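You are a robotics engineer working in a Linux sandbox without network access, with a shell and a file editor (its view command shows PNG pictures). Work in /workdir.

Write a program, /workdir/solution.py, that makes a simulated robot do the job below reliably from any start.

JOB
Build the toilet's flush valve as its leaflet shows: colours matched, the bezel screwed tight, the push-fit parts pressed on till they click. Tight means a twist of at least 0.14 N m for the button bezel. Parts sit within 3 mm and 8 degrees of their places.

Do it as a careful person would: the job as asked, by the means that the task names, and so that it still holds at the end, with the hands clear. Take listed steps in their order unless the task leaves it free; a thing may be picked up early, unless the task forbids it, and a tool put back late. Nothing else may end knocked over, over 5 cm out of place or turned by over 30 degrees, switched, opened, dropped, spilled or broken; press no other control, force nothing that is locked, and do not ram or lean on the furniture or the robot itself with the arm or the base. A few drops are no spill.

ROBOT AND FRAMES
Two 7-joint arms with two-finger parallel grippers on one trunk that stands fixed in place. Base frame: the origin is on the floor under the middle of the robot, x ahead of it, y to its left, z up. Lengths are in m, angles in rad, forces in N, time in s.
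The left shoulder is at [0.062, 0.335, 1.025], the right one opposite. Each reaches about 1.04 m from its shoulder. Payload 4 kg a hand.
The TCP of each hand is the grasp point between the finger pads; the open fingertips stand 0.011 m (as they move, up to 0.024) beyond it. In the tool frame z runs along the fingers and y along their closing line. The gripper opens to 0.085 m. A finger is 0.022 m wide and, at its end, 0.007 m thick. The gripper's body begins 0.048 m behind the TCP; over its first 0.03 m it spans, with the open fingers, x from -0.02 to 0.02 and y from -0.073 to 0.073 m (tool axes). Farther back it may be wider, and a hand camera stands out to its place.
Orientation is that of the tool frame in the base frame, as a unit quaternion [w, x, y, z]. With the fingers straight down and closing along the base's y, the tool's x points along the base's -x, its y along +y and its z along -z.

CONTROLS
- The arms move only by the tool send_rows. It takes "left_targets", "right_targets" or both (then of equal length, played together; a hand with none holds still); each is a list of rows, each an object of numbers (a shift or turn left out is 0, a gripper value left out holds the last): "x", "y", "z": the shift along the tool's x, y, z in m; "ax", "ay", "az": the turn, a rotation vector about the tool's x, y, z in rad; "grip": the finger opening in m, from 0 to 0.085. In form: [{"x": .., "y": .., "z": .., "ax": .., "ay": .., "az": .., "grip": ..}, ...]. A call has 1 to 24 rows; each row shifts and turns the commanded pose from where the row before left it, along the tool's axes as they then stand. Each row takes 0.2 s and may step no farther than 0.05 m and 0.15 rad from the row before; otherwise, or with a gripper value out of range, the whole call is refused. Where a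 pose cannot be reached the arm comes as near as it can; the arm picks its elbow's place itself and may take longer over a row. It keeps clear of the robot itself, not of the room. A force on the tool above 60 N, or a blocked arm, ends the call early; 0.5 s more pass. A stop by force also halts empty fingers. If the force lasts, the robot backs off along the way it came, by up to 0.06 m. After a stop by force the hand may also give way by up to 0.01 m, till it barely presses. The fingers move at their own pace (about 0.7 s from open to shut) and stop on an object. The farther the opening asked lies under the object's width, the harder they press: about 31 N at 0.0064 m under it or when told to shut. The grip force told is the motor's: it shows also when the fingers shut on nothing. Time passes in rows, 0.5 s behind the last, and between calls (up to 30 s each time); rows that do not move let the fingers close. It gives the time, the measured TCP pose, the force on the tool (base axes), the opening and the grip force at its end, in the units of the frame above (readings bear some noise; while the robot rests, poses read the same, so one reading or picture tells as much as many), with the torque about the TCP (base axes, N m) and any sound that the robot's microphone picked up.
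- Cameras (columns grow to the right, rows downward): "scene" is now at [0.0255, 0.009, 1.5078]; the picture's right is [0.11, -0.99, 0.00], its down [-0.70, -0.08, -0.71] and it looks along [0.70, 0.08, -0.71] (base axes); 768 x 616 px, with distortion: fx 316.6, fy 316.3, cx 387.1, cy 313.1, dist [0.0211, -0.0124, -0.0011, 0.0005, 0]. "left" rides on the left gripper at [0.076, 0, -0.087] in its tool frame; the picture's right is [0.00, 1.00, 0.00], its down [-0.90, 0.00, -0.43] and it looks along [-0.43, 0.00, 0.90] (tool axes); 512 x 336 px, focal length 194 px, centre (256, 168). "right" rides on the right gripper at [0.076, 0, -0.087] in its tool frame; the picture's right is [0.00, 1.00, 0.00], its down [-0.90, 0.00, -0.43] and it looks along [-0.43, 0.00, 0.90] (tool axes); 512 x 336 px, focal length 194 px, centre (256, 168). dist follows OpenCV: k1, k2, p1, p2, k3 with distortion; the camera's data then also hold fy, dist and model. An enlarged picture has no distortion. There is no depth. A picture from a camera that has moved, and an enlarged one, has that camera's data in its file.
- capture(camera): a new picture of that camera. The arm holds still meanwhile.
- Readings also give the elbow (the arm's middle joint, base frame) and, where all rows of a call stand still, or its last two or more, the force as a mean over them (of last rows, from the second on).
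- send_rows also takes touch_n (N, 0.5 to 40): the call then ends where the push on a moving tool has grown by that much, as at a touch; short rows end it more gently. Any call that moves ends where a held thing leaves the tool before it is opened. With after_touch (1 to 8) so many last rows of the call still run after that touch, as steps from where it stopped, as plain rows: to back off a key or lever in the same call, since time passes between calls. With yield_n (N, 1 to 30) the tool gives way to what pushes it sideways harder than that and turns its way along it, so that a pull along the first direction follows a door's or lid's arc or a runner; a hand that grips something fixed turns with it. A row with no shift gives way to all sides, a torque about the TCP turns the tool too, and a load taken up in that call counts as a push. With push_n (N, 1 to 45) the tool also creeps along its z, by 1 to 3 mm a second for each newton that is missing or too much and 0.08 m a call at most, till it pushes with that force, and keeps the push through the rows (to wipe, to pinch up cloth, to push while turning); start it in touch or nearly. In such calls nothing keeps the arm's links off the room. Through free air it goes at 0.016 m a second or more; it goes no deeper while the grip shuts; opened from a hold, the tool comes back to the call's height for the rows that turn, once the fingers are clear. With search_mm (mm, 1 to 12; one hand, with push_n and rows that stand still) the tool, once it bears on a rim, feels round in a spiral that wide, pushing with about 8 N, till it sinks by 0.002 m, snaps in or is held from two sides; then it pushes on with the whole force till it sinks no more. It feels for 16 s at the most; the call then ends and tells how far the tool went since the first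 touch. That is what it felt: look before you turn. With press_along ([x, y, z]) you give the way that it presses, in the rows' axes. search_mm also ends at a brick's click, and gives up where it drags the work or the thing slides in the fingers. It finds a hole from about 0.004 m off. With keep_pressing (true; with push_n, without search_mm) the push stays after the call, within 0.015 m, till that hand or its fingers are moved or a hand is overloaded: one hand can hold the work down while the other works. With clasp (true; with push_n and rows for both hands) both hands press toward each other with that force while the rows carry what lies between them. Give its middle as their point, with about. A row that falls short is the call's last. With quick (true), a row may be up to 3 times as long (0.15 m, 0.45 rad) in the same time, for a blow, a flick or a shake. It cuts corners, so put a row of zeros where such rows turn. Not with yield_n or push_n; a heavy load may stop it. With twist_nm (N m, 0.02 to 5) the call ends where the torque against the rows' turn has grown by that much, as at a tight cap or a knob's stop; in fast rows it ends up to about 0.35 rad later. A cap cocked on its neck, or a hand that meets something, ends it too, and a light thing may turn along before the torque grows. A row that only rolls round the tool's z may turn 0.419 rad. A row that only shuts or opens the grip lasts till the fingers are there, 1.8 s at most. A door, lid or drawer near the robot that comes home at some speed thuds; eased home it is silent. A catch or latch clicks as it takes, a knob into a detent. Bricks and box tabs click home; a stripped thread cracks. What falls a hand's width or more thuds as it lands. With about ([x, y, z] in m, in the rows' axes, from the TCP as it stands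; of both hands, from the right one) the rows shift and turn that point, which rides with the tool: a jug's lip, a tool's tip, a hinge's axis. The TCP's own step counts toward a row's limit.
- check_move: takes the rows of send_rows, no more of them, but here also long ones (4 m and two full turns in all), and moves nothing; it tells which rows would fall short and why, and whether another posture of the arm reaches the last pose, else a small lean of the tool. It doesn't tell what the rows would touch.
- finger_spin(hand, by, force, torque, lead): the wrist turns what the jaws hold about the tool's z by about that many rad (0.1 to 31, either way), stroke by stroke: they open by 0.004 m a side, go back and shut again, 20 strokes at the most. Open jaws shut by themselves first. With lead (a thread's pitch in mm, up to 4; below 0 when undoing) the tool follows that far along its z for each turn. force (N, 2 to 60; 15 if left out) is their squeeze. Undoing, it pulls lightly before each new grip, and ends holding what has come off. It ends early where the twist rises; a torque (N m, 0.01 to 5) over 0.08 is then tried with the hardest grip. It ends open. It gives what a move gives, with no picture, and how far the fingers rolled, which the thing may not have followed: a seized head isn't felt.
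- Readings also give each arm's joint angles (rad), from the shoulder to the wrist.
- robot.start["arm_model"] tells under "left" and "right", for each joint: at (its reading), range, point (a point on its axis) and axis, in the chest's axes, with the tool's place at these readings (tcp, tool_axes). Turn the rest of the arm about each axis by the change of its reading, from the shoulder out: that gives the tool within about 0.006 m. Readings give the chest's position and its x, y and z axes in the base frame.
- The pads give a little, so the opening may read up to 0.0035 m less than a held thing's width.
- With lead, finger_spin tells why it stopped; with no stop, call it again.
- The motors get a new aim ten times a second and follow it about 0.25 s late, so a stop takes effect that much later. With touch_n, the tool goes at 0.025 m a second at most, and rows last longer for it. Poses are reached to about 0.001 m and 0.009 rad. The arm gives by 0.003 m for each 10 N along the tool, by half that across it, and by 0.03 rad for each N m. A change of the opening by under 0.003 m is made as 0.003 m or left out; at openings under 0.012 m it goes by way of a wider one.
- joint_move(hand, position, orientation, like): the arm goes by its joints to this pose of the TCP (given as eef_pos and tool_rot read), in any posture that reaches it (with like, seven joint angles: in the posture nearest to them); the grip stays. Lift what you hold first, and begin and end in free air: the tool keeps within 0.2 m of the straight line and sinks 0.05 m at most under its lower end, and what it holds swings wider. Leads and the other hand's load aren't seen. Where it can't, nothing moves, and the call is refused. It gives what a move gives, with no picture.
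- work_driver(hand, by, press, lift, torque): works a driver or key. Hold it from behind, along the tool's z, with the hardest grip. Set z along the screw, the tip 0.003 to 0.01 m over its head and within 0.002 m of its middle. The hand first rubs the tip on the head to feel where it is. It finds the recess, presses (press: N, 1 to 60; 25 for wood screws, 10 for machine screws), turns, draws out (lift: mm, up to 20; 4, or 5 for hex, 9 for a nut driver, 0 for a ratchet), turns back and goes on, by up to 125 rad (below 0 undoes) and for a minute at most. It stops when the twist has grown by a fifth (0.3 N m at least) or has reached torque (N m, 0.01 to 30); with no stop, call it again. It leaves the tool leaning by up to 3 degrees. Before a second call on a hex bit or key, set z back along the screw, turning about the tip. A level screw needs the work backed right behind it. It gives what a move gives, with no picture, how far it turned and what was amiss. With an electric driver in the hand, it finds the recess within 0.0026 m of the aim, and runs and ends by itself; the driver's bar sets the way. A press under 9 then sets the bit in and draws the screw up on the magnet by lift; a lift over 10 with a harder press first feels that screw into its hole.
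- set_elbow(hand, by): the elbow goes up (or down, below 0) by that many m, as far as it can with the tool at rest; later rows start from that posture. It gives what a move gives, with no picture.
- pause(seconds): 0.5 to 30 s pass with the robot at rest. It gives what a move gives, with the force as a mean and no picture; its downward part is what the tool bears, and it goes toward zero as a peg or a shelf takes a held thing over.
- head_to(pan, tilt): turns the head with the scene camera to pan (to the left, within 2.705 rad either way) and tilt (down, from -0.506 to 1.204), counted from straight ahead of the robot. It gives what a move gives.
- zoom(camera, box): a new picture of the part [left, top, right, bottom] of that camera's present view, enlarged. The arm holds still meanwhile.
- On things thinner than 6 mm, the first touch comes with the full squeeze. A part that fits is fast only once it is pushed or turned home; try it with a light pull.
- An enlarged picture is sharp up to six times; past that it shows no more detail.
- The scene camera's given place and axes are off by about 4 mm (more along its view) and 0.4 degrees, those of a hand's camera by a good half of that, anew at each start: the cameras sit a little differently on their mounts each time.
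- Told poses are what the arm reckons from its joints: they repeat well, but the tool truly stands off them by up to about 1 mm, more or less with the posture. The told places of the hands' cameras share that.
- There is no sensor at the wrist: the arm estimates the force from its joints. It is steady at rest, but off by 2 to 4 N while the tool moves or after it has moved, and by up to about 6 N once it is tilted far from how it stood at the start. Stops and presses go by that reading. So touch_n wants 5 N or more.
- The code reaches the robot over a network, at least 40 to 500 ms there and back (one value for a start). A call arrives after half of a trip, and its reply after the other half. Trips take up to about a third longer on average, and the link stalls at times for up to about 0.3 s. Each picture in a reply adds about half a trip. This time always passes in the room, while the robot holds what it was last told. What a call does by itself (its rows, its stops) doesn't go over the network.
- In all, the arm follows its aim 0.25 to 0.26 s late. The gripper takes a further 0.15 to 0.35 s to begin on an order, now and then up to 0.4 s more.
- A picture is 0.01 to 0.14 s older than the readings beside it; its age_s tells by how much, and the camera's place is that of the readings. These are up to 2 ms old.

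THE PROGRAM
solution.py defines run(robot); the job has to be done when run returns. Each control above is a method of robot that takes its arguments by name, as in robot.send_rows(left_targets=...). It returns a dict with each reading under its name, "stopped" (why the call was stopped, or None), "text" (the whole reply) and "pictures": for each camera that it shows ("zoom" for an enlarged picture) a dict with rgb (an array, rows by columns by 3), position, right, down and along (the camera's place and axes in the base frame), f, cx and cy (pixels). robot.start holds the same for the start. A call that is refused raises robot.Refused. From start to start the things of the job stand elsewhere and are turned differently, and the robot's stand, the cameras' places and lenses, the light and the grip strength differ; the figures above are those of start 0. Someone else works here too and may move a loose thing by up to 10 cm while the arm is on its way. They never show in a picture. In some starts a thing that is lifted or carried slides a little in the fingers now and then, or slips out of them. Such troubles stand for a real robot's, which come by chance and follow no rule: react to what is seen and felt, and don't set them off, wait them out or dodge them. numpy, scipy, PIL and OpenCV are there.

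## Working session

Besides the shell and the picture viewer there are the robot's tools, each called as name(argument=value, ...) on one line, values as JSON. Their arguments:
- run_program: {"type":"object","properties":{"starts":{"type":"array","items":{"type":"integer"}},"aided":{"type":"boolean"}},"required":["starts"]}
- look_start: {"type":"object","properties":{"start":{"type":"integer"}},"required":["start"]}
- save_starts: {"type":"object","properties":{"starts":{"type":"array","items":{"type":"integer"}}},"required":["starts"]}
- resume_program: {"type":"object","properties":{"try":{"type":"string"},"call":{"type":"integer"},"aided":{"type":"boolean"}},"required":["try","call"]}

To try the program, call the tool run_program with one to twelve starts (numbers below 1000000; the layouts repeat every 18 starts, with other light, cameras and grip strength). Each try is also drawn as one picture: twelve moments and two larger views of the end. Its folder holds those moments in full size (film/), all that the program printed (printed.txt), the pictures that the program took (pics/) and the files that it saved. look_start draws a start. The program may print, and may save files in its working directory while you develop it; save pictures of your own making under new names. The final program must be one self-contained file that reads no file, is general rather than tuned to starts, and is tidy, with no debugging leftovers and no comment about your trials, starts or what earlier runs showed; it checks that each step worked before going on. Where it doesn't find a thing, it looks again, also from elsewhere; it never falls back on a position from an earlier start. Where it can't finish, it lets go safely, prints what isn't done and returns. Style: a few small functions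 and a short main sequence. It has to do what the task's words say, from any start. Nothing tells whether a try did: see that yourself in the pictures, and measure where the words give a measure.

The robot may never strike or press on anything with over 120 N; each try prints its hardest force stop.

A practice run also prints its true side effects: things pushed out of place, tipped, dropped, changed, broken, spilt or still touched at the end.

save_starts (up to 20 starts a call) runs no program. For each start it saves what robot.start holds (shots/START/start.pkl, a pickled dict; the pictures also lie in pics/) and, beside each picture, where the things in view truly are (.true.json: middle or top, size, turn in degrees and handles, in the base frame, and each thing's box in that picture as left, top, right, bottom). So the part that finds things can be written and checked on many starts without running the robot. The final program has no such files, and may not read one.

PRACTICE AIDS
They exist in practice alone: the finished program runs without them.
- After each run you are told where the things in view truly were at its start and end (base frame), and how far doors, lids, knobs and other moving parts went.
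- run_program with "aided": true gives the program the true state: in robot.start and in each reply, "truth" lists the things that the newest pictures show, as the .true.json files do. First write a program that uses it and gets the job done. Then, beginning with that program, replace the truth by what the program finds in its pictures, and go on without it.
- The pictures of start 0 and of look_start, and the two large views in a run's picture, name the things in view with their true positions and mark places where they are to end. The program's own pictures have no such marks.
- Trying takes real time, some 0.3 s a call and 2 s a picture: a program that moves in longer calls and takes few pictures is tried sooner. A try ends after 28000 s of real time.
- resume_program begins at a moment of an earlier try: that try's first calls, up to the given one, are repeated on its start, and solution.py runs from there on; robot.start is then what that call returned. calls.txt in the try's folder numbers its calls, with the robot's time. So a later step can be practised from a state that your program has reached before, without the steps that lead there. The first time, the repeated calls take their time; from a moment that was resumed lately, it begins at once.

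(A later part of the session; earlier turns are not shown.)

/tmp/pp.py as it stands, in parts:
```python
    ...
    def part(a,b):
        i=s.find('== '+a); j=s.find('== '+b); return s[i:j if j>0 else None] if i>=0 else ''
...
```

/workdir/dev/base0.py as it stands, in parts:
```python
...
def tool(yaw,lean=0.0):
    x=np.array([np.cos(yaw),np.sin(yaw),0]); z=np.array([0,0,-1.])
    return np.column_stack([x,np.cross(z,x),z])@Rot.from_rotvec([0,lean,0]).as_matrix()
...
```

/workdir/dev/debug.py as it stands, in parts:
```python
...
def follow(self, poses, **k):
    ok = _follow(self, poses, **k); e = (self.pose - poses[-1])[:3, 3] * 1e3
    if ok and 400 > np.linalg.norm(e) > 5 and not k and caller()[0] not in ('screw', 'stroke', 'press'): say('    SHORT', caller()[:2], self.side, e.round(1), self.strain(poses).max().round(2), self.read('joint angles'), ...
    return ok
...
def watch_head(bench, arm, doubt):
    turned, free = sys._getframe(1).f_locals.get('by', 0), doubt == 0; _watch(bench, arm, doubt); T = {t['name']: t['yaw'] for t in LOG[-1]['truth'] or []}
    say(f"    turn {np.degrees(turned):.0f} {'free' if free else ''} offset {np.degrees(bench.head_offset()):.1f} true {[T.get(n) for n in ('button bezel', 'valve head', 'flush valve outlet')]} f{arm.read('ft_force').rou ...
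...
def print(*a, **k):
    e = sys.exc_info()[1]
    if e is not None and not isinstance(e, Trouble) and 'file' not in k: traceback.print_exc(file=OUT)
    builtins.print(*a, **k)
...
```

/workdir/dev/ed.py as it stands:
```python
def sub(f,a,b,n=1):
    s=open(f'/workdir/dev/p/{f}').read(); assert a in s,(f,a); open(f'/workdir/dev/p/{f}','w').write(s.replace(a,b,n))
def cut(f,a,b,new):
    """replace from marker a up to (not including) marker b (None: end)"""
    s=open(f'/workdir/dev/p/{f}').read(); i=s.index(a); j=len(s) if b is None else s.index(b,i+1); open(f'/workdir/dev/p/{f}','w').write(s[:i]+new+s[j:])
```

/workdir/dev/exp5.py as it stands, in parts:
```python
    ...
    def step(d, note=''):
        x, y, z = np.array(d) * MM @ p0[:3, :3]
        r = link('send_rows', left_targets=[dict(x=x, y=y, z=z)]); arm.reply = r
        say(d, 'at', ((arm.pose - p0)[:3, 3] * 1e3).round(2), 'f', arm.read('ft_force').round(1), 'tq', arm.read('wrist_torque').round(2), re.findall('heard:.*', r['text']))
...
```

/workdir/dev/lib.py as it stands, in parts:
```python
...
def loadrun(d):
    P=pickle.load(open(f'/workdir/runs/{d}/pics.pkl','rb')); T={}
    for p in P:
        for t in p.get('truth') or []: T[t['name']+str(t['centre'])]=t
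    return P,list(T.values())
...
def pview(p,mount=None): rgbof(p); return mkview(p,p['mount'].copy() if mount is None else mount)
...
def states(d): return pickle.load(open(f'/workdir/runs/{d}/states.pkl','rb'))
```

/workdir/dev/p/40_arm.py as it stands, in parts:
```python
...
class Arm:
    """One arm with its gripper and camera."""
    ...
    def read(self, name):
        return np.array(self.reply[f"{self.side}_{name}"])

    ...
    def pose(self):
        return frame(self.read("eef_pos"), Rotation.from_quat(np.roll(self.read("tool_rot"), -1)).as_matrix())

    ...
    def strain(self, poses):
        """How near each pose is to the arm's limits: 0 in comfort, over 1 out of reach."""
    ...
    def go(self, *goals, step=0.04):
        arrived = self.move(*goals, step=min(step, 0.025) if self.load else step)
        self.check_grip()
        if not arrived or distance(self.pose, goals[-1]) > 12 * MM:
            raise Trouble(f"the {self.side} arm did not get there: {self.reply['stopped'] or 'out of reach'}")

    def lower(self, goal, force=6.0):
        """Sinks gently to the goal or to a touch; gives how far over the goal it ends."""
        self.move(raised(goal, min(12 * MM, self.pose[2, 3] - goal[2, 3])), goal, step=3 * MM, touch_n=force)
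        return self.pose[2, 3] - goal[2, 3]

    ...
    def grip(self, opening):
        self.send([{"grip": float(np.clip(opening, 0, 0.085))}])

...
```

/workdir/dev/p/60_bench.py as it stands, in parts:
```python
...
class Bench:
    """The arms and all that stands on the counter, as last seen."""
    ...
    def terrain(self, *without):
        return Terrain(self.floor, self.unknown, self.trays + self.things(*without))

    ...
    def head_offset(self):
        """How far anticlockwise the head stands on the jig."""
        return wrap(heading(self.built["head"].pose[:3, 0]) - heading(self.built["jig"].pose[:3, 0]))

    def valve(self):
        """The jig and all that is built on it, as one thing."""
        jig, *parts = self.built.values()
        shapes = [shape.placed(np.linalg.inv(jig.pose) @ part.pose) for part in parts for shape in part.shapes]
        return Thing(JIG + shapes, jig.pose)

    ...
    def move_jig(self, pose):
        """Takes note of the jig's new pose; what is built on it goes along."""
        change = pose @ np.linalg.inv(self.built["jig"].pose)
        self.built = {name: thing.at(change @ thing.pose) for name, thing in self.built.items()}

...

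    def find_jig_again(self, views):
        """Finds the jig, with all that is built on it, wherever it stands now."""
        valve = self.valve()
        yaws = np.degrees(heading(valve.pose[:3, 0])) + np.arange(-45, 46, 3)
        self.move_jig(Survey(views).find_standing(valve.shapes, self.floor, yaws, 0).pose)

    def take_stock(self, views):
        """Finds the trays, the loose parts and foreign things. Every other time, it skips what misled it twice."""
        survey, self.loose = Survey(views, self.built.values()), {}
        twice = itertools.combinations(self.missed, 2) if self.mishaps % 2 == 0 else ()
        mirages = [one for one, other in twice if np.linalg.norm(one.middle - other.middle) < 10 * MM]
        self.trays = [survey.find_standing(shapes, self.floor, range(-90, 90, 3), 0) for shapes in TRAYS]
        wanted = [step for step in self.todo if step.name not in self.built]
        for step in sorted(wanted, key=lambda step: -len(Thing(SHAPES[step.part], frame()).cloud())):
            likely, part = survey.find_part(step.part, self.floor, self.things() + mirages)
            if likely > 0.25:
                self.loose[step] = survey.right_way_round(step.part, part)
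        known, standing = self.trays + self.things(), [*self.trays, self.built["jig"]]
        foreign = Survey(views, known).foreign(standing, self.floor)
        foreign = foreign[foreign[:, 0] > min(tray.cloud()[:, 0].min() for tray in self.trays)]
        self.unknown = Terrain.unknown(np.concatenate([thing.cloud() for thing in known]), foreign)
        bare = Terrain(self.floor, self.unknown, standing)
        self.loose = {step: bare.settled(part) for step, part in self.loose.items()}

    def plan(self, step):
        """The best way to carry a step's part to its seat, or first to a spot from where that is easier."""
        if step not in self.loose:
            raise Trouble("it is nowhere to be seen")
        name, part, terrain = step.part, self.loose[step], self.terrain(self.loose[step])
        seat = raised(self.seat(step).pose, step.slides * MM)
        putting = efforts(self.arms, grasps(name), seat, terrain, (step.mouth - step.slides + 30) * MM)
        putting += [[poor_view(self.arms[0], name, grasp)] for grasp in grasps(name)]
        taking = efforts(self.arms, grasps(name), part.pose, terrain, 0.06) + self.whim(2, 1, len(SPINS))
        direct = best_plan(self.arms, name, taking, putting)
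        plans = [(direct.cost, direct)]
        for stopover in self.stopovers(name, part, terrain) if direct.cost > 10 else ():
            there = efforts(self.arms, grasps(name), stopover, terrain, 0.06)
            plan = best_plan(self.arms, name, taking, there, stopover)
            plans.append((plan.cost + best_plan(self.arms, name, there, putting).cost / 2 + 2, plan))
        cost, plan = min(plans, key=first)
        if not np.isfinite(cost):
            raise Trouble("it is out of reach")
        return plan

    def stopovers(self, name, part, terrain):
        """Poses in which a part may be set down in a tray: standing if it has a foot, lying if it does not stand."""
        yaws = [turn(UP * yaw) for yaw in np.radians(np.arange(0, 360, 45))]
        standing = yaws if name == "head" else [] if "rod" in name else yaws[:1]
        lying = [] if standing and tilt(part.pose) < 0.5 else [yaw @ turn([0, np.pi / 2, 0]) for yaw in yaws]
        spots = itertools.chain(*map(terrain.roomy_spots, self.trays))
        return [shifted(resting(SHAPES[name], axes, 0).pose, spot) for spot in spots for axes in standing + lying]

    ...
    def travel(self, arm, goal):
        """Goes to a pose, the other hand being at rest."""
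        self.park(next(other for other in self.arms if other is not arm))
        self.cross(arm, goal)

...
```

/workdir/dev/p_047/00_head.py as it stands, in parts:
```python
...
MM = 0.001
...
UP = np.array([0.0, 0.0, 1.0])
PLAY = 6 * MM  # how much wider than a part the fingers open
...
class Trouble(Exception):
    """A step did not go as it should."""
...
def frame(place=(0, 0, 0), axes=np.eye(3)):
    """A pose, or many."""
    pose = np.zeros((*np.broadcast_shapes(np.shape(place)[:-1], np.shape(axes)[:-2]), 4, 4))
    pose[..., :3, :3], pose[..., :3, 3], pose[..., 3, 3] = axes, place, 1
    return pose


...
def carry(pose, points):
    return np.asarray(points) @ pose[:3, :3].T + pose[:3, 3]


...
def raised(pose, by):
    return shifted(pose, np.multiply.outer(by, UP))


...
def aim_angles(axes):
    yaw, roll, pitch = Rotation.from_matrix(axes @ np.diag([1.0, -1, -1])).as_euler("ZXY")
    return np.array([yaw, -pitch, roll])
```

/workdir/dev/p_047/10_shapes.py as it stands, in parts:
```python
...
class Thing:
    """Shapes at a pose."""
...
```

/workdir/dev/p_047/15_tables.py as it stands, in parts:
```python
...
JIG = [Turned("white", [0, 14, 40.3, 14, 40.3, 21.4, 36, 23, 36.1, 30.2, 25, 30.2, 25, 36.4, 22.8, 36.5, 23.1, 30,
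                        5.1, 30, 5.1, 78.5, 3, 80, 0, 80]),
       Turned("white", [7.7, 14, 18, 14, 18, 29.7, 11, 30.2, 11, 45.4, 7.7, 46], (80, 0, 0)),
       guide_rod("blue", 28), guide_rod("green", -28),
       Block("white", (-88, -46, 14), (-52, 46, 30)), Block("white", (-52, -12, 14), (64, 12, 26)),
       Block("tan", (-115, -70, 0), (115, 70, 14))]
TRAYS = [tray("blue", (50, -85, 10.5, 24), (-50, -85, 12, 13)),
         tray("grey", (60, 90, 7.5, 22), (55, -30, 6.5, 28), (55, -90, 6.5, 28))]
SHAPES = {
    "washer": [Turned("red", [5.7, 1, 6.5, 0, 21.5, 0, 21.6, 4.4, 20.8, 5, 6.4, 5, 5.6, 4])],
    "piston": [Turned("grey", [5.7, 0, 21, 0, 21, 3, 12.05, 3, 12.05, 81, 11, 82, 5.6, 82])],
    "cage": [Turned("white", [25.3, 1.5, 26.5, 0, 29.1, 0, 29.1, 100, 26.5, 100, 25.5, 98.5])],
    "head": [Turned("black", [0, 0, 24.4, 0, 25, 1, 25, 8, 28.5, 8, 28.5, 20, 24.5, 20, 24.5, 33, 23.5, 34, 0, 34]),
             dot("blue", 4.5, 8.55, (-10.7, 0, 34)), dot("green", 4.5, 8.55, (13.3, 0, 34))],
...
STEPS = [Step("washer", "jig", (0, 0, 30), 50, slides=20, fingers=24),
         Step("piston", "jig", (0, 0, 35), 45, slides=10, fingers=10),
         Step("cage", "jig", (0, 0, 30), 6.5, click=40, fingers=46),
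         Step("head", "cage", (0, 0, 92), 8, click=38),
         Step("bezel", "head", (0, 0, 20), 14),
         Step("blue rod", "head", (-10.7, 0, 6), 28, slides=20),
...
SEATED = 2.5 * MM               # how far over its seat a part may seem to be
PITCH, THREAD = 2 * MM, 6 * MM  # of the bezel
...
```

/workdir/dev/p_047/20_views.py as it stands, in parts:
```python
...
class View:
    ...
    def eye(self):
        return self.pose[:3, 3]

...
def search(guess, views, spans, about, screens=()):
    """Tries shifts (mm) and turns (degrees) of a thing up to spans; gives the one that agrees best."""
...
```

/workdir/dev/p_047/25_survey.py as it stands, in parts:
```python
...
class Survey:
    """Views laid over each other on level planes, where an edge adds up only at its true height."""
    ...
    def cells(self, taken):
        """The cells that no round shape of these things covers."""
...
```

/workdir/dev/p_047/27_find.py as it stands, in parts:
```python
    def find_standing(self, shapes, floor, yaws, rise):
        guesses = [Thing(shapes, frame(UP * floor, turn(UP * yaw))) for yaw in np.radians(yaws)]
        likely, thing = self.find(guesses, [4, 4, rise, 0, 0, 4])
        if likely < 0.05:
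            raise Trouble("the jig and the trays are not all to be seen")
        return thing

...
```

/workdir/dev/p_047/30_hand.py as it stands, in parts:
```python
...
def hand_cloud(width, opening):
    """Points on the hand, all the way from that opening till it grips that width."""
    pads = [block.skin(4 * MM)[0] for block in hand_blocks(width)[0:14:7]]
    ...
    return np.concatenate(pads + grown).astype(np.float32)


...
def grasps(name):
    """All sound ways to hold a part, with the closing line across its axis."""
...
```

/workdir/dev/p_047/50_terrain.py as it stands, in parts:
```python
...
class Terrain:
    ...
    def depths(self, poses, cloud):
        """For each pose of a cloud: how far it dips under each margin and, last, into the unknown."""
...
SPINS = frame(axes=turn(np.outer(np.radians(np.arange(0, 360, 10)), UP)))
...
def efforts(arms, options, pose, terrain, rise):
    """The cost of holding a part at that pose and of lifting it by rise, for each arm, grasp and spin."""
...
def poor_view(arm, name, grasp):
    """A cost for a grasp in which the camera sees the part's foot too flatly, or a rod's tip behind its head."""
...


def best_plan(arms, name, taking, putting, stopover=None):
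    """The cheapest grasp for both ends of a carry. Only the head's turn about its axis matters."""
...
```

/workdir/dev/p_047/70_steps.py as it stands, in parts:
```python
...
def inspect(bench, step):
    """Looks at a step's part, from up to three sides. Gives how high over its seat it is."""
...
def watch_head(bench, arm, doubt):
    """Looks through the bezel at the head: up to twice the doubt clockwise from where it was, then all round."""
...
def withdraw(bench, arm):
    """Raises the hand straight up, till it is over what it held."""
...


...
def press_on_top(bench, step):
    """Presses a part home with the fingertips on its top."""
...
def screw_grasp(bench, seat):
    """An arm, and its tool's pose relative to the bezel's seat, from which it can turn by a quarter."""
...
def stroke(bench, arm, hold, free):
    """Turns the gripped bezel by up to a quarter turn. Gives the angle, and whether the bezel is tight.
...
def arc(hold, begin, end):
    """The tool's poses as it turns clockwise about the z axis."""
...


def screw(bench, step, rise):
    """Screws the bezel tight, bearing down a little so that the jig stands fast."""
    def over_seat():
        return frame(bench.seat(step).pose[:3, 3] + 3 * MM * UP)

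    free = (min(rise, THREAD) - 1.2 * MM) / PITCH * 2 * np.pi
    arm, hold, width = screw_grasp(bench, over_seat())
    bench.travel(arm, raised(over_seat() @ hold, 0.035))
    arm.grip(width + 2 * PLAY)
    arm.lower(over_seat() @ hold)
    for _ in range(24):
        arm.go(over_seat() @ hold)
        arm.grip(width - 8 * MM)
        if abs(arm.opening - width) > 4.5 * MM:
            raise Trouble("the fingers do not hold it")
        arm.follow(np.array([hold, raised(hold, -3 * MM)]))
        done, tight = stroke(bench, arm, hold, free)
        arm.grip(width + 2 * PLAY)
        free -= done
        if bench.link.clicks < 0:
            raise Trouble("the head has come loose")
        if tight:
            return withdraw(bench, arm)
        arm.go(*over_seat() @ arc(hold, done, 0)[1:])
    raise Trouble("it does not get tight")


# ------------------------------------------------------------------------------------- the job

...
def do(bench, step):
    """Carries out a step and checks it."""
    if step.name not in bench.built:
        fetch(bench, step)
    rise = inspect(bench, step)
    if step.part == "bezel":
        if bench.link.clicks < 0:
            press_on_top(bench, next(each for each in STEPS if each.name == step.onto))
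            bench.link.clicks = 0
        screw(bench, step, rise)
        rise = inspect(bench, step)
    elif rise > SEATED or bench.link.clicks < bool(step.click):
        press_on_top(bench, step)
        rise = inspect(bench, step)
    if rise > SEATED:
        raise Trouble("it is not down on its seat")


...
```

```bash
cd /workdir && python - <<'E'
import glob,re,numpy as np
for f in sorted(glob.glob('runs/0[345]*/log.txt')):
    L=open(f).read().split('\n'); out=[]; pop=False; n=0; aim=''
    for l in L:
        if 'stroke<screw' in l and 'pop' in l: pop=True
        if m:=re.search(r"turn (\d+) (free)? ?offset (\S+) true \[(\S+), (\S+), (\S+)\] f\[(.*?)\]",l):
            n+=1
            try: b,h=float(m[4]),float(m[5])
            except: continue
            F=np.array(m[7].split(),float)
            out.append((f"*P{n}:b{b:.0f},rel{(b-h+180)%360-180:.0f},f{np.hypot(*F[:2]):.0f}/{F[2]:.0f}*" if pop else f"{np.hypot(*F[:2]):.0f}/{F[2]:.0f}")); pop=False
    if out: print(f.split('/')[1],' '.join(out)[:230])
E
```

```text
030_start3 6/4 2/5 *P3:b-78,rel4,f1/7* 3/4 4/6 3/4 3/4 4/5 1/5 4/3 2/3 2/4 1/4 3/2 2/3 3/4 2/2 4/4 2/5 4/5 5/5 1/4 1/4 2/5 2/4 2/3 4/3 3/5 3/4 2/3 4/3
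030_start8 0/5 0/3 1/4 1/5 3/5 1/6 2/5 2/4 2/3 0/4 1/5 1/5 1/5 1/6 1/6 2/4 1/5 1/5 2/7 1/5 0/7 1/4 0/5 1/4 1/4 1/4 1/5 1/5 0/5 *P30:b-152,rel-63,f1/5*
032_start0 *P1:b-144,rel-178,f1/5* 1/5 4/6 1/5 3/5 4/2 3/4 0/6 6/6 2/5 2/4 2/4 1/5 1/5 4/4 3/4 3/3 4/5 4/3 2/4 3/5 4/6 4/5 4/5 4/4 4/4 2/3 4/4 3/4 4/5 4/3
032_start1 2/1 1/3 *P3:b26,rel-78,f2/1* 0/2 2/4 0/2 0/2 1/2 1/2 2/1 2/2 1/2 1/2 2/2 3/6 1/6 1/5 0/5 1/4 1/5 1/5 1/3 4/3 2/4 2/3 2/4 1/3 1/2 1/2 2/2 0/1 1/1 2/2 2/4 1/3
032_start14 1/4 2/5 0/5 3/5 2/7 3/4 1/7 1/7 1/6 4/7 4/8 1/7 3/6 2/7 3/7 2/6 2/4 3/7 2/8 2/5 3/5 1/5 2/4 1/6 1/7 3/6 1/5 2/6 0/5 4/6 1/4
032_start3 *P1:b92,rel173,f6/5* 5/3 4/3 3/3 5/3 3/4 3/4 1/4 4/4 0/3 0/4 3/3 1/3 1/4 1/2 0/4 0/3 2/3 2/5 2/4 2/4 2/5 1/3 3/3 2/4 3/3 2/3 3/3 2/4 2/3 2/4 3/5
032_start6 2/4 2/4 2/3 1/3 1/3 1/5 4/5 2/4 1/3 4/4 3/4 3/5 1/4 4/4 4/5 5/3 4/3 4/4 4/4 2/4 3/3 3/4 4/4 4/3 4/3 2/4 2/4 3/4 3/4 2/5 2/5
039_start14 *P1:b140,rel11,f2/5* 0/6 1/4 2/5 3/4 1/4 0/6 2/5 1/6 2/7 2/5 1/5 2/6 1/5 2/8 0/7 1/5 2/6 2/5 1/5 1/7 2/5 1/7 1/6 2/6 1/5 0/6 1/5 1/4 2/6 1/4 2/4 1/6 1/5
039_start4 2/1 4/2 4/4 1/3 3/3 4/3 1/2 3/2 4/2 3/2 4/1 2/2 3/2 3/3 3/2 2/1 2/2 2/1 1/1 1/1 *P21:b41,rel-45,f1/2* 3/1 1/1 1/2 2/1 2/2 4/2 2/2 2/3 2/4 2/3 2/3 1/3 2/3 1/2 2/2 1/2 2/3 1/2 2/2 1/3 2/4 1/3 0/2 1/4 2/3 4/4 2/3 3/3 3/3 1/4 1/3 2/2 
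039_start5 4/5 2/5 3/4 3/3 2/4 3/4 2/5 5/4 5/6 2/3 2/4 1/4 1/4 2/6 1/5 1/4 1/7 1/5 1/5 2/6 1/6 3/4 1/5 2/4 1/4 4/4 3/4 1/4 5/5 3/4 3/4 3/5 4/3 5/4 4/5 4/3
039_start6 3/4 1/3 3/3 3/5 4/4 1/5 2/5 0/4 1/4 0/4 0/4 0/4 1/3 4/4 4/3 2/4 4/3 3/4 4/4 4/3 3/3 1/4 2/4 3/4 2/3 2/2 1/3 2/3 3/4 4/5 4/6
041_start0 1/4 2/5 1/4 1/4 2/3 3/6 0/5 1/2 2/6 2/6 1/5 1/6 2/6 3/5 4/4 3/6 2/4 2/3 2/3 1/4 1/6 2/4 3/5 2/5 3/4 1/3 3/4 2/4 2/4 2/4 2/5 *P32:b-49,rel-80,f1/2* 1/6 2/5
041_start10 2/3 1/4 2/4 1/2 3/2 2/3 1/2 1/2 2/2 1/3 1/2 1/2 3/3 3/1 3/3 3/2 0/2 0/2 1/3 1/3 1/3 2/4 1/3 2/3 2/3 2/3 3/3 3/5 1/3 0/3
041_start17 3/4 3/4 1/4 3/3 1/4 2/3 1/5 0/5 2/3 1/5 1/4 1/4 3/3 1/4 1/3 1/4 1/3 0/3 1/3 1/3 1/5 2/4 2/4 4/4 3/3 1/2 4/3 3/4 3/4 0/4 0/3
041_start9 2/4 4/3 4/2 4/4 4/4 1/3 2/5 2/2 3/4 1/6 1/5 2/5 1/5 2/6 3/3 2/4 2/4 4/4 3/5 2/6 1/4 3/6 2/6 3/5 2/3 2/4 2/4 4/3 2/5 2/5 3/4 3/4 2/4
047_start20 1/4 2/4 4/4 4/4 2/4 4/6 3/4 3/4 2/3 2/6 2/4 2/5 4/5 4/6 4/4 2/5 2/6 2/6 2/6 2/6 3/7 2/7 1/5 2/7 2/5 2/5 4/4 2/3 1/4 2/4 3/4 2/6 3/4 4/4 2/3 3/4 4/4 4/5 3/4 3/4 3/5
047_start25 0/7 1/7 2/5 2/6 1/4 1/6 1/3 1/6 0/6 1/6 2/6 1/6 2/6 4/4 3/6 4/6 2/6 3/6 2/7 2/7 3/6 3/6 4/5 3/5 0/6 1/5 2/5 3/5 2/6 2/4 2/4 2/5 1/5 2/4 1/6 1/7
047_start29 4/6 1/6 1/7 2/5 3/8 4/6 2/5 2/5 3/5 5/5 4/7 6/6 2/6 6/3 5/6 3/4 3/6 5/6 3/6 2/4 4/2 3/4 4/4 4/5 2/5 3/5 4/4 2/4 2/5
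047_start31 2/4 3/3 3/4 1/2 1/0 0/4 4/2 4/3 3/2 1/4 1/5 2/4 1/4 1/4 1/3 0/4 1/4 1/3 1/2 0/4 2/3 1/2 *P23:b3,rel173,f2/3* 3/3 4/4 1/4 2/6 1/4 1/6 3/3 1/4 1/5 1/4 2/4 4/3
047_start48 1/3 2/4 *P3:b-28,rel101,f3/5* 4/4 3/4 3/4 2/3 4/3 2/2 2/3 2/4 2/4 0/4 2/4 1/4 1/4 1/4 1/4 1/4 1/4 0/5 1/4 1/3 1/4 2/4 1/3 2/3 3/4 4/4 2/4 2/4 1/5 2/4 3/4 1/4 2/4 2/4 2/4 1/2 1/4 1/5 1/4 1/4 1/5 0/5 1/4 0/3 1/4 2/4 1/3 1/3 1/5 2/4 
048_start19 *P1:b37,rel-68,f1/4* 4/4 6/4 4/3 3/5 6/3 4/3 5/4 5/3 4/4 6/4 7/4 4/3 6/3 4/5 4/4 5/2 4/4 4/3 5/2 5/3 4/3 5/3 5/2 3/5 5/4 6/4 6/5 5/4 7/4 4/4 4/3 4/4 4/3 4/4 6/2 6/4
048_start21 2/4 4/3 2/2 2/4 1/4 1/3 2/4 3/4 2/4 2/4 2/5 2/6 2/5 1/4 1/4 0/3 0/4 0/4 1/4 4/3 4/2 3/2 2/3 2/4 3/3 1/5 2/4
048_start22 0/3 3/4 2/3 1/3 3/5 2/4 2/3 1/3 4/2 2/3 1/4 0/4 3/5 6/3 1/4 3/3 2/3 1/4 2/3 2/2 1/2 2/3 3/3 3/3 2/4 2/3 2/3 2/3 2/3 3/4 3/4 1/3 2/2 3/3 1/3
048_start23 4/5 6/4 5/2 4/2 6/4 4/4 4/1 4/4 4/2 4/5 4/4 4/4 5/4 4/3 2/4 3/4 4/4 4/4 5/4 4/3 6/2 7/3 6/4 6/2 4/4 4/4 4/4 5/3 5/4 6/3 6/4 7/4 6/5 6/5 3/6 2/4
048_start42 1/4 2/5 3/4 1/4 *P5:b-173,rel166,f2/4* 2/4 1/3 2/5 1/5 0/5 1/5 1/5 1/5 1/4 1/5 1/5 2/6 1/4 2/6 2/5 2/5 1/5 1/4 0/5 0/4 1/6 1/3 1/3 2/4 1/4 1/4 2/3 0/3 2/3 2/4 2/3
050_start26 0/5 0/5 4/5 4/4 2/5 0/5 1/5 1/4 1/6 1/4 4/4 4/5 1/4 1/5 1/4 1/2 1/4 0/3 1/4 1/2 2/4 1/4 1/3 1/5 0/4 3/6 1/5 3/4 2/4 3/4 4/4 2/4 4/4 3/3 4/4 3/3 1/4
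050_start32 1/8 2/6 3/8 1/7 1/6 2/7 0/8 1/6 1/7 4/8 4/8 3/8 3/8 2/7 1/8 0/6 1/7 1/8 1/7 0/8 1/9 2/8 2/9 2/8 1/7 1/6 2/6 0/7 0/6 2/6 1/7 2/7 2/6 3/8 1/6 1/7
050_start33 1/4 1/2 2/4 2/3 1/2 1/2 1/2 0/3 1/3 3/3 4/2 4/3 6/3 4/2 1/4 2/5 1/4 2/4 2/3 1/4 3/4 3/4 3/4 0/4 1/3 2/3 1/4 2/4 1/3 1/3 2/3 1/3 1/5
050_start52 3/6 *P2:b39,rel156,f4/4* 4/4 4/6 5/3 4/4 2/5 1/5 1/5 4/6 3/5 4/6 4/6 3/5 1/5 2/6 2/8 2/8 2/6 2/7 2/6 0/6 1/6 1/7 1/7 2/7 3/8 3/6 0/6 3/5 2/6 2/5 3/5 4/4 4/6 4/5
050_start84 2/5 5/5 *P3:b-119,rel4,f4/5* *P4:b152,rel-87,f4/5* 2/5 5/2 2/5 *P8:b153,rel-87,f4/4* 4/3 4/3 4/3 4/4 *P13:b81,rel-86,f4/5* *P14:b13,rel-85,f4/4* 1/2 1/2 3/3 3/3 2/1 2/4
```

```bash
cd /workdir && ls dev/*.py >/dev/null; grep -n "def fake\|def bench_of\|class Fake" -r dev/*.py /tmp/*.py | head; sed -n 1,60p dev/cases.py
```

```text
/tmp/pl.py:3:def fakearm(side):
exec(open('/workdir/dev/lib.py').read())
np.set_printoptions(suppress=True,linewidth=150)
def load(r):
    P=pickle.load(open(f'/workdir/runs/{r}_start8/pics.pkl','rb')); return P
P6,T6=load('006'); M=pickle.load(open('/workdir/dev/m8.pkl','rb')); M.setdefault('right',np.eye(4))
CASES={}
for k,i in {'washer':11,'piston':13,'tube':15,'cage':17,'head':19,'bezel':21,'blue float':23,'green float':25,'stop':27,'funnel':29,'large button':31,'small button':33,'green rod':35,'blue rod':37}.items():
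    t=T6[NAMES[k]]
    CASES[k]=[(frame([*t['centre'][:2],t['foot_top_z'][0]],turn([0,0,np.radians(t['yaw'])])),P6[j]) for j in (i,i+1)]
for r,ks in {'009':{0:'washer',3:'piston',6:'cage',9:'head',12:'bezel'},'014':{4:'green rod',8:'small button',12:'large button'},'015':{0:'blue rod',8:'blue float',12:'green float',20:'stop'},'017':{4:'stop',12:'tube',16:'funnel'}}.items():
    P=load(r)
    for i,k in ks.items():
        for j in (i,i+1):
            if P[j].get('hand'): CASES[k].append((P[j]['part'],P[j]))
def pairs(k,slack=(.001,.001,.0007,.003,.003,.1)):
    out=[]
    for pose,p in CASES[k]:
        v=mkview(p,M[p['hand']]); th=Thing(SHAPES[k],pose if (k!='head' or 'name' in p) else pose@frame(axes=turn([0,0,np.radians(-87)])))
        out.append((fit(search(th,[v],[.005,.005,0],v.pose[:3,:3]),[v],np.array(slack)),v,th))
    return out
```

```bash
cd /workdir && cat /tmp/pl.py; python /tmp/f.py 2>&1 | head -3; cat /tmp/f.py | head -20
```

```text
import os,io
exec(open('/workdir/dev/lib.py').read())
def fakearm(side):
    a=Arm.__new__(Arm); a.side=side; a.sign=1 if side=='left' else -1; a.shoulder=np.array([0.062,0.335*a.sign,1.025]); return a
def mkbench(d,fresh=False):
    b=Bench.__new__(Bench); b.arms=[fakearm('left'),fakearm('right')]; b.mistaken=[]; b.loose={}
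    f=f'runs/{d}/stock.pkl'
    if fresh or not os.path.exists(f):
        P,T=loadrun(d); M,J=pickle.load(open(f'runs/{d}/mount.pkl','rb')); V=[mkview(p,M[p['hand']]) for p in P[:18]]
        b.floor=J[2,3]; b.built={'jig':Thing(JIG,J)}; t0=time.time(); b.take_stock(V,STEPS); out=[]
        for s in STEPS:
            if s not in b.loose: out.append(s.part+' NONE'); continue
            th=b.loose[s]; c=local(th.pose,th.cloud(MM)); c=carry(th.pose,[0,0,(c[:,2].max()+c[:,2].min())/2])
            t=min([t for t in T if t['name']==NAMES[s.part]],key=lambda t:np.linalg.norm(c-t['centre'])); e=(c-t['centre'])*1e3
            if np.linalg.norm(e)>2.5 or t['tilt']>5 or tilt(th.pose)>.1: out.append(f"{s.part} {e.round().astype(int)} tilt {np.degrees(tilt(th.pose)):.0f}/{t['tilt']}")
        print(d,round(time.time()-t0),'|'.join(out))
        pickle.dump((J,[t.pose for t in b.trays],[(STEPS.index(s),t.pose) for s,t in b.loose.items()],b.unknown),open(f,'wb'))
    J,tr,lo,un=pickle.load(open(f,'rb')); b.floor=J[2,3]; b.built={'jig':Thing(JIG,J)}; b.trays=[Thing(s,p) for s,p in zip(TRAYS,tr)]
    b.loose={STEPS[i]:Thing(SHAPES[STEPS[i].part],p) for i,p in lo}; b.unknown=un; return b
if __name__=='__main__':
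  for d in sys.argv[1:]:
    b=mkbench(d,os.environ.get('FRESH')); out=[]; t0=time.time()
    for s in STEPS:
        seat=b.seat(s)
        if s in b.loose:
            p=b.plan(s); ter=b.terrain(b.loose[s]); hc=hand_cloud(p.grasp.width,p.grasp.width+PLAY)
            if p.stopover is not None:
                out.append(f'RELAY {p.cost:.1f}{p.arm.side[0]}'); b.loose[s]=b.loose[s].at(p.stopover); p=b.plan(s); ter=b.terrain(b.loose[s])
            tk,pt=b.loose[s].pose@p.take,shifted(seat.pose,UP*s.slides*MM)@p.put
            cr=ter.crowding(np.array([tk,pt]),hc); st=p.arm.strain(np.array([tk,pt]))
            out.append(f"{s.part[:7]} {p.cost:.1f}{p.arm.side[0].upper()}"+(f" (l{aim_angles(p.grasp.tool[:3,:3])[1]:.1f} f{p.grasp.flaw:.1f} c{cr[0]:.1f},{cr[1]:.1f} s{st[0]:.1f},{st[1]:.1f})" if p.cost>7 else ''))
            del b.loose[s]
        b.built[s.part if s.part not in b.built else 'x']=seat if s.part!='bezel' else seat.at(shifted(seat.pose,-6*MM*UP))
    print(d,round(time.time()-t0),' | '.join(out),flush=True)
Traceback (most recent call last):
  File "/tmp/f.py", line 15, in <module>
    sheet(ims,int(sys.argv[1]))
# usage: f.py cols scale run:idx,idx run:idx ...   (suffix r = raw, no overlay)
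exec(open('/workdir/dev/lib.py').read())
ims=[]
for a in sys.argv[3:]:
    d,idx=a.split(':'); P,T=loadrun(d)
    for i in idx.split(','):
        raw=i.endswith('r'); i=int(i.rstrip('r')); p=P[i]; v=pview(p); sc=float(sys.argv[2])
        im=cv2.resize((255*(v.rgb/255.)**0.7).astype(np.uint8),None,fx=sc,fy=sc,interpolation=cv2.INTER_CUBIC)
        for k,g,r,scr in ([] if raw else p['fits']):
            if k=='?': continue
            Pt,_=thing(k,r).edges(v.eye,(v.hand,*[thing(*s) for s in scr if s[0]!='?']))
            for u in (v.pixels(Pt)+0.5)*sc-0.5 if len(Pt) else []:
                if np.abs(u).max()<1e4: cv2.circle(im,tuple((u*16).round().astype(int)),int(16*1.0),(255,0,255),-1,cv2.LINE_AA,4)
        ims.append(label(im,f"{d[:3]}/{d[9:]} {i} {p['tag']} {p['kind'][0]}"))
sheet(ims,int(sys.argv[1]))
```

View /workdir/runs/050_start33/film.png

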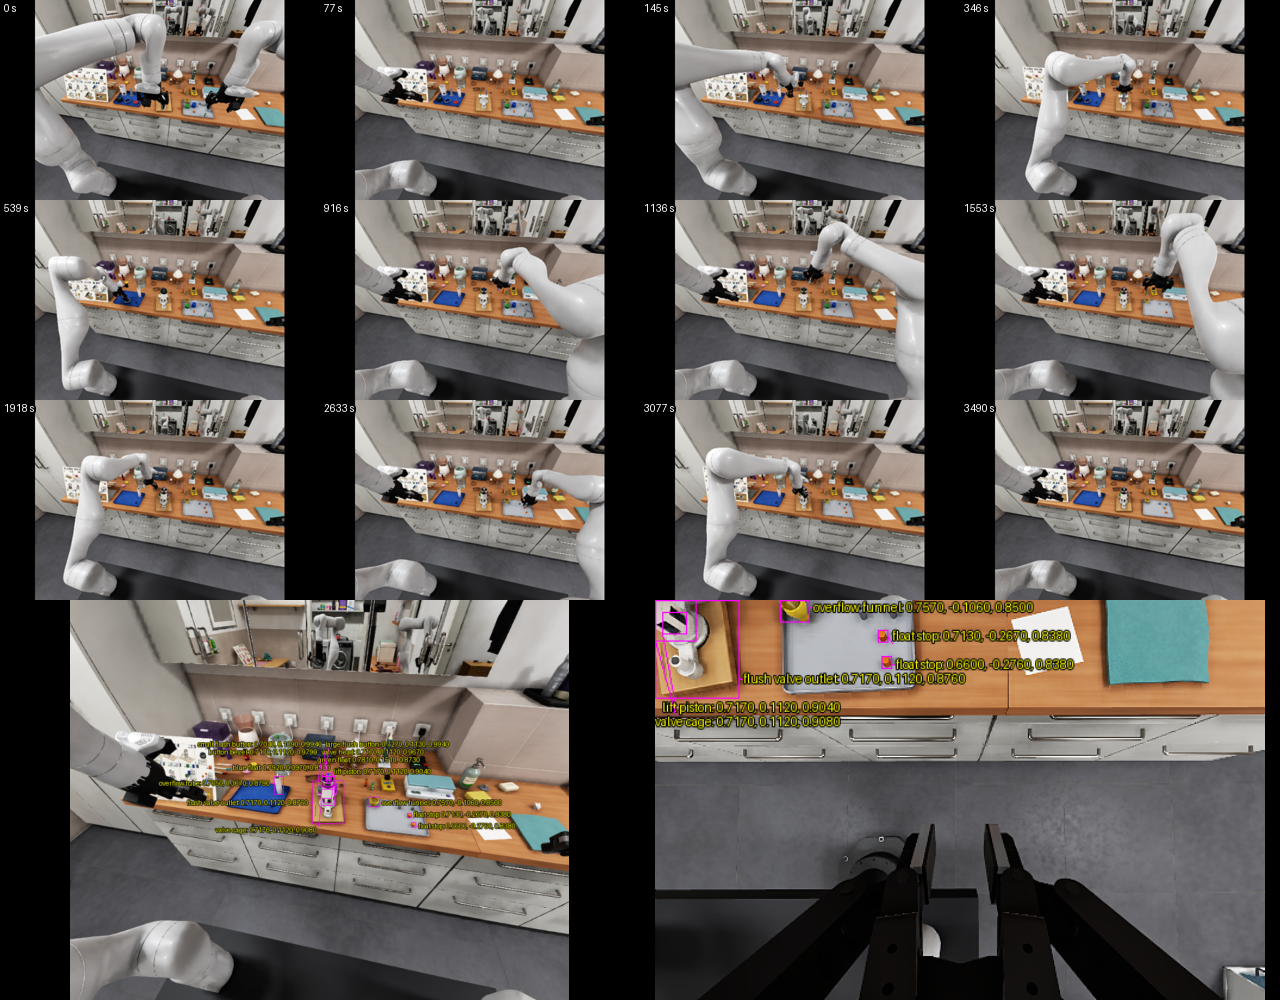

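```bash
cd /workdir && cat > dev/fake.py <<'E'
exec(open('/workdir/dev/lib.py').read())
def fakearm(side, P):
    a=Arm.__new__(Arm); a.side=side; a.sign=1 if side=='left' else -1; a.shoulder=np.array([0.062,0.335*a.sign,1.025])
    p=next(p for p in P if p['hand']==side); a.camera=np.linalg.inv(p['tool'])@pview(p).told; a.mount=np.eye(4); return a
def bench_at(d,c):
    S=states(d); s=S[c]; P,T=loadrun(d); b=Bench.__new__(Bench); b.arms=[fakearm(x,P) for x in('left','right')]; b.mishaps=0; b.missed=[]
    b.todo=[STEPS[i] for i in s['todo']]; b.floor=s['floor']; b.built={k:Thing(JIG if n=='jig' else SHAPES[n],p) for k,(n,p) in s['built'].items()}
    b.loose={STEPS[i]:Thing(SHAPES[STEPS[i].part],p) for i,p in s['loose'].items()}; b.trays=[Thing(t,p) for t,p in zip(TRAYS,s['trays'])]
    b.unknown=S['unknown'].astype(np.float32)/4; return b
E
cat > /tmp/c1.py <<'E'
exec(open('/workdir/dev/fake.py').read())
b=bench_at('050_start33',687); step=b.todo[0]; name=step.part; part=b.loose[step]; ter=b.terrain(part)
seat=b.seat(step).pose; G=grasps(name)
put=efforts(b.arms,G,seat,ter,(step.mouth+30)*MM); pv=np.array([[poor_view(b.arms[0],name,g)] for g in G]); tk=efforts(b.arms,G,part.pose,ter,.06)
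print('seat',seat[:3,3],'part',part.pose[:3,3],len(G))
for a in (0,1):
    c=put[a]+pv; seen=set()
    for k in np.argsort(c,axis=None)[:4000]:
        g,s=np.unravel_index(k,c.shape); T=seat@SPINS[s]@G[g].tool; an=aim_angles(T[:3,:3]); key=(round(an[1]/.15),s//3)
        if key in seen or not np.isfinite(c[g,s]): continue
        seen.add(key)
        if len(seen)>7: break
        hc=hand_cloud(G[g].width,G[g].width+PLAY)
        print(a,round(c[g,s],1),an.round(2),'flaw',round(G[g].flaw,1),'pv',pv[g].round(1),'strain',b.arms[a].strain(np.array([T,raised(T,.039)])).round(2),'depths',(ter.depths(T[None],hc)[0]*[1e3,1e3,1e3,1e3,1]).round(1),'take',tk[a,g].min().round(1))
cv2.imwrite('/tmp/a.png',np.uint8(np.clip(b.unknown*20,0,255))[::-1,::-1]//2+np.uint8(np.clip((ter.ground.reshape(ter.SHAPE)-b.floor)*2000,0,127))[::-1,::-1])
E
OMP_NUM_THREADS=1 python /tmp/c1.py
```

```text
seat [0.79162563 0.096532   0.9155822 ] part [ 0.6499607  -0.1707813   0.83138219] 804
0 24.0 [-0.51  0.45  0.  ] flaw 3.0 pv [0.] strain [0.39 0.61] depths [ 8.1 13.6 19.  36.2  0. ] take 2.1
0 24.9 [-0.34  0.45  0.  ] flaw 3.0 pv [0.] strain [0.34 0.55] depths [ 9.2 10.2 14.9 29.1  0. ] take 2.1
0 25.0 [-3.13 -0.45 -0.  ] flaw 3.0 pv [1.6] strain [0.92 0.92] depths [ 5.6 13.9 18.8 36.5  0. ] take 3.5
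0 30.4 [0.18 0.45 0.  ] flaw 3.0 pv [0.] strain [0.66 0.87] depths [12.9 17.4 25.9 36.5  0. ] take 2.1
0 31.9 [-2.96 -0.45 -0.  ] flaw 3.0 pv [1.6] strain [0.66 0.87] depths [12.9 17.4 25.9 36.5  0. ] take 3.5
0 35.4 [ 2.45 -0.45 -0.  ] flaw 3.0 pv [1.6] strain [0.84 0.84] depths [16.6 17.6 28.1 44.2  0. ] take 3.5
0 35.5 [-0.34  0.6   0.  ] flaw 2.9 pv [0.] strain [0.07 0.  ] depths [20.9 23.3 32.3 41.8  0. ] take 1.8
1 4.5 [1.23 1.05 0.  ] flaw 2.1 pv [0.] strain [0.24 0.31] depths [-2.  -1.  35.5 57.3  0. ] take 28.2
1 4.7 [1.23 1.2  0.  ] flaw 0.0 pv [0.] strain [0.4  0.33] depths [-9.8 -8.8 43.3 67.4  0. ] take 23.1
1 10.5 [-1.91 -1.05 -0.  ] flaw 2.1 pv [6.] strain [0.24 0.31] depths [-2.  -1.  35.5 57.3  0. ] take 46.8
1 10.7 [-1.91 -1.2  -0.  ] flaw 0.0 pv [6.] strain [0.4  0.33] depths [-9.8 -8.8 43.3 67.4  0. ] take 60.1
1 39.1 [1.23 0.9  0.  ] flaw 2.8 pv [0.] strain [0.69 0.82] depths [21.2 25.5 37.5 47.3  0. ] take 2.6
1 45.1 [-1.91 -0.9  -0.  ] flaw 2.8 pv [6.] strain [0.69 0.82] depths [21.2 25.5 37.5 47.3  0. ] take 2.5
1 56.5 [1.06 0.75 0.  ] flaw 2.9 pv [0.] strain [0.7  0.86] depths [38.7 39.9 41.1 58.1  0. ] take 2.0
```

```bash
cd /workdir && cat > /tmp/c2.py <<'E'
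exec(open('/workdir/dev/fake.py').read())
b=bench_at('050_start33',687); step=b.todo[0]; name=step.part; part=b.loose[step]; ter=b.terrain(part)
seat=b.seat(step).pose; G=grasps(name)
put=efforts(b.arms,G,seat,ter,(step.mouth+30)*MM)+np.array([[poor_view(b.arms[0],name,g)] for g in G]); put=put.min(-1)
ok=np.flatnonzero(put[1]<9); print(len(ok))
for st in b.stopovers(name,part,ter):
    tk=efforts(b.arms,[G[g] for g in ok],st,ter,.06)[1]+put[1,ok][:,None]; g,s=np.unravel_index(tk.argmin(),tk.shape); g=ok[g]; T=st@SPINS[s]@G[g].tool; hc=hand_cloud(G[g].width,G[g].width+PLAY)
    P=carry(T,hc); d=ter.ground[ter.cells(P)]-P[:,2]
    print(st[:3,3].round(3),tk.min().round(1),aim_angles(T[:3,:3]).round(2),'flaw',round(G[g].flaw,1),'strain',b.arms[1].strain(np.array([T,raised(T,.06)])).round(2),(ter.depths(T[None],hc)[0]*[1e3,1e3,1e3,1e3,1]).round(1),'worst',(hc[d.argmax()]*1e3).round(0))
for lean in .75,.9,1.05,1.2:
    gs=[g for g in G if abs(aim_angles(g.tool[:3,:3])[1]-lean)<.02]
    print(lean,sorted((round(carry(g.tool,hand_cloud(g.width,g.width+PLAY))[:,2].min()*1e3,1),round(g.flaw,1)) for g in gs)[::-1][:8])
E
OMP_NUM_THREADS=1 python /tmp/c2.py | sed 's/np.float[0-9]*//g'
```

```text
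26
[0.715 0.457 0.831] inf [-0.    1.05  0.  ] flaw 2.2 strain [3.86 3.86] [14.1 15.1 16.1 17.6  0. ] worst [-11.   8.  25.]
[0.767 0.527 0.831] inf [-0.    1.05  0.  ] flaw 2.2 strain [5.28 5.28] [14.1 15.1 16.1 17.6  0. ] worst [-11.   8.  25.]
[ 0.687 -0.181  0.831] 14.6 [1.22 1.2  0.  ] flaw 2.8 strain [0.61 0.45] [-1.2 -0.2  0.8  2.3  1. ] worst [-55.  -9. -79.]
[ 0.664 -0.277  0.831] 11.8 [-1.4  1.2  0. ] flaw 2.8 strain [0.31 0.27] [-1.2 -0.2  0.8  2.3  0. ] worst [-55.  -9. -79.]
0.75 [((5.5), (2.9)), ((3.7), (1.8)), ((3.0), (1.2)), ((1.8), (0.9)), ((1.1), (0.5)), ((-0.0), (0.3)), ((-0.7), (0.1)), ((-1.8), (0.1))]
0.9 [((5.4), (2.8)), ((3.6), (1.7)), ((3.1), (1.4)), ((1.7), (0.9)), ((1.2), (0.7)), ((-0.1), (0.3)), ((-0.6), (0.2)), ((-1.9), (0.1))]
1.05 [((5.4), (2.7)), ((3.6), (1.6)), ((3.3), (1.6)), ((1.7), (0.8)), ((1.5), (0.8)), ((-0.1), (0.3)), ((-0.4), (0.3)), ((-1.9), (0.1))]
1.2 [((1.9), (2.8)), ((0.1), (1.7)), ((0.1), (1.7)), ((-1.8), (0.8)), ((-1.8), (0.8)), ((-3.6), (0.3)), ((-3.6), (0.3)), ((-5.4), (0.1))]
```

```bash
cd /workdir && python - <<'E'
exec(open('dev/ed.py').read())
sub('60_bench.py','''            plan = best_plan(self.arms, name, taking, there, stopover)
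            plans.append((plan.cost + best_plan(self.arms, name, there, putting).cost / 2 + 2, plan))
''','''            plan, onward = best_plan(self.arms, name, taking, there, stopover), best_plan(self.arms, name, there, putting)
            if onward.cost < direct.cost - 4:
                plans.append((plan.cost + onward.cost / 2 + 2, plan))
''')
cut('60_bench.py','    def find_jig_again','    def take_stock','''    def find_jig_again(self, views):
        """Finds the jig, with all that is built on it, wherever it stands now."""
        self.move_jig(Survey(views).find_standing(self.valve().shapes, self.floor, range(0, 360, 3), 0).pose)

''')
cut('70_steps.py','def screw(bench, step, rise):','# ------------------------------------------------------------------------------------- the job','''def screw(bench, step):
    """Screws the bezel tight, bearing down a little so that the jig stands fast."""
    def over_seat():
        return frame(bench.seat(step).pose[:3, 3] + 3 * MM * UP)

    free = (min(inspect(bench, step), THREAD) - 1.2 * MM) / PITCH * 2 * np.pi
    arm, hold, width = screw_grasp(bench, over_seat())
    bench.travel(arm, raised(over_seat() @ hold, 0.035))
    arm.grip(width + 2 * PLAY)
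    arm.lower(over_seat() @ hold)
    watch_head(bench, arm, 0)
    offsets = [bench.head_offset()]
    for _ in range(24):
        arm.go(over_seat() @ hold)
        arm.grip(width - 8 * MM)
        if abs(arm.opening - width) > 4.5 * MM:
            raise Trouble("the fingers do not hold it")
        arm.follow(np.array([hold, raised(hold, -3 * MM)]))
        done, tight = stroke(bench, arm, hold, free)
        arm.grip(width + 2 * PLAY)
        offsets.append(bench.head_offset())
        free -= done
        if bench.link.clicks < 0:
            raise Trouble("the head has come loose")
        if tight and np.ptp(np.unwrap(offsets)) > 0.35:
            raise Trouble("the head went far round, and the jig may have turned along")
        if tight:
            return withdraw(bench, arm)
        arm.go(*over_seat() @ arc(hold, done, 0)[1:])
    raise Trouble("it does not get tight")


''')
cut('70_steps.py','''    rise = inspect(bench, step)
    if step.part == "bezel":''','''    if rise > SEATED:
        raise Trouble("it is not down''','''    if step.part == "bezel":
        if bench.link.clicks < 0:
            inspect(bench, step)
            press_on_top(bench, next(each for each in STEPS if each.name == step.onto))
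            bench.link.clicks = 0
        screw(bench, step)
    rise = inspect(bench, step)
    if step.part != "bezel" and (rise > SEATED or bench.link.clicks < bool(step.click)):
        press_on_top(bench, step)
        rise = inspect(bench, step)
''')
E
sed -i "s/turned, free = sys._getframe(1).f_locals.get('by', 0), doubt == 0/turned, free = sys._getframe(1).f_locals.get('by', 0), doubt == 0/" dev/debug.py
python dev/mk.py 050_start33:687
```

```text
113806 [1366.6]
```

resume_program(try="050_start33", call=687, aided=true)

```text
start 33: the program ran to its end; ended at 1704 s after 167 calls; force stops 0; side effects: none; picture: runs/053_start33/film.png
truly, at the start (base frame, m): flush valve outlet middle [0.717, 0.112, 0.876], turned -169.0 degrees; seal washer middle [0.663, 0.368, 0.843], turned -91.0 degrees; lift piston middle [0.766, 0.452, 0.873], turned -91.0 degrees; blue float middle [0.714, -0.168, 0.854], turned 178.0 degrees; blue push rod middle [0.729, -0.307, 0.852], turned -77.0 degrees; green float middle [0.693, -0.11, 0.847], turned -88.0 degrees; green push rod middle [0.615, -0.253, 0.852], turned -86.0 degrees; valve cage middle [0.768, 0.537, 0.882], turned -91.0 degrees; valve head middle [0.666, 0.538, 0.849], turned -91.0 degrees; button bezel middle [0.664, 0.453, 0.841], turned -91.0 degrees; overflow tube middle [0.765, 0.367, 0.879], turned -91.0 degrees; overflow funnel middle [0.757, -0.106, 0.85], turned -88.0 degrees; float stop middle [0.673, -0.042, 0.834], turned -5.0 degrees; float stop middle [0.649, -0.17, 0.838], turned -44.0 degrees; large flush button middle [0.684, -0.297, 0.842], turned 70.0 degrees; small flush button middle [0.744, -0.257, 0.842], turned 158.0 degrees
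truly, at the end (base frame, m): flush valve outlet middle [0.717, 0.112, 0.876], turned -169.0 degrees; lift piston middle [0.717, 0.112, 0.904], turned -124.0 degrees; blue float middle [0.792, 0.097, 0.88], turned 81.0 degrees; green float middle [0.781, 0.151, 0.873], turned -162.0 degrees; valve cage middle [0.717, 0.112, 0.908], turned -93.0 degrees; valve head middle [0.717, 0.112, 0.967], turned -169.0 degrees; button bezel middle [0.717, 0.112, 0.979], turned -78.0 degrees; overflow tube middle [0.639, 0.097, 0.906], turned -90.0 degrees; overflow funnel middle [0.639, 0.097, 0.959], turned -97.0 degrees; large flush button middle [0.727, 0.113, 0.994], turned -169.0 degrees; small flush button middle [0.704, 0.109, 0.994], turned -134.0 degrees
The valve is built.
MB 255 cpu 44 pics 28 last funnel
```

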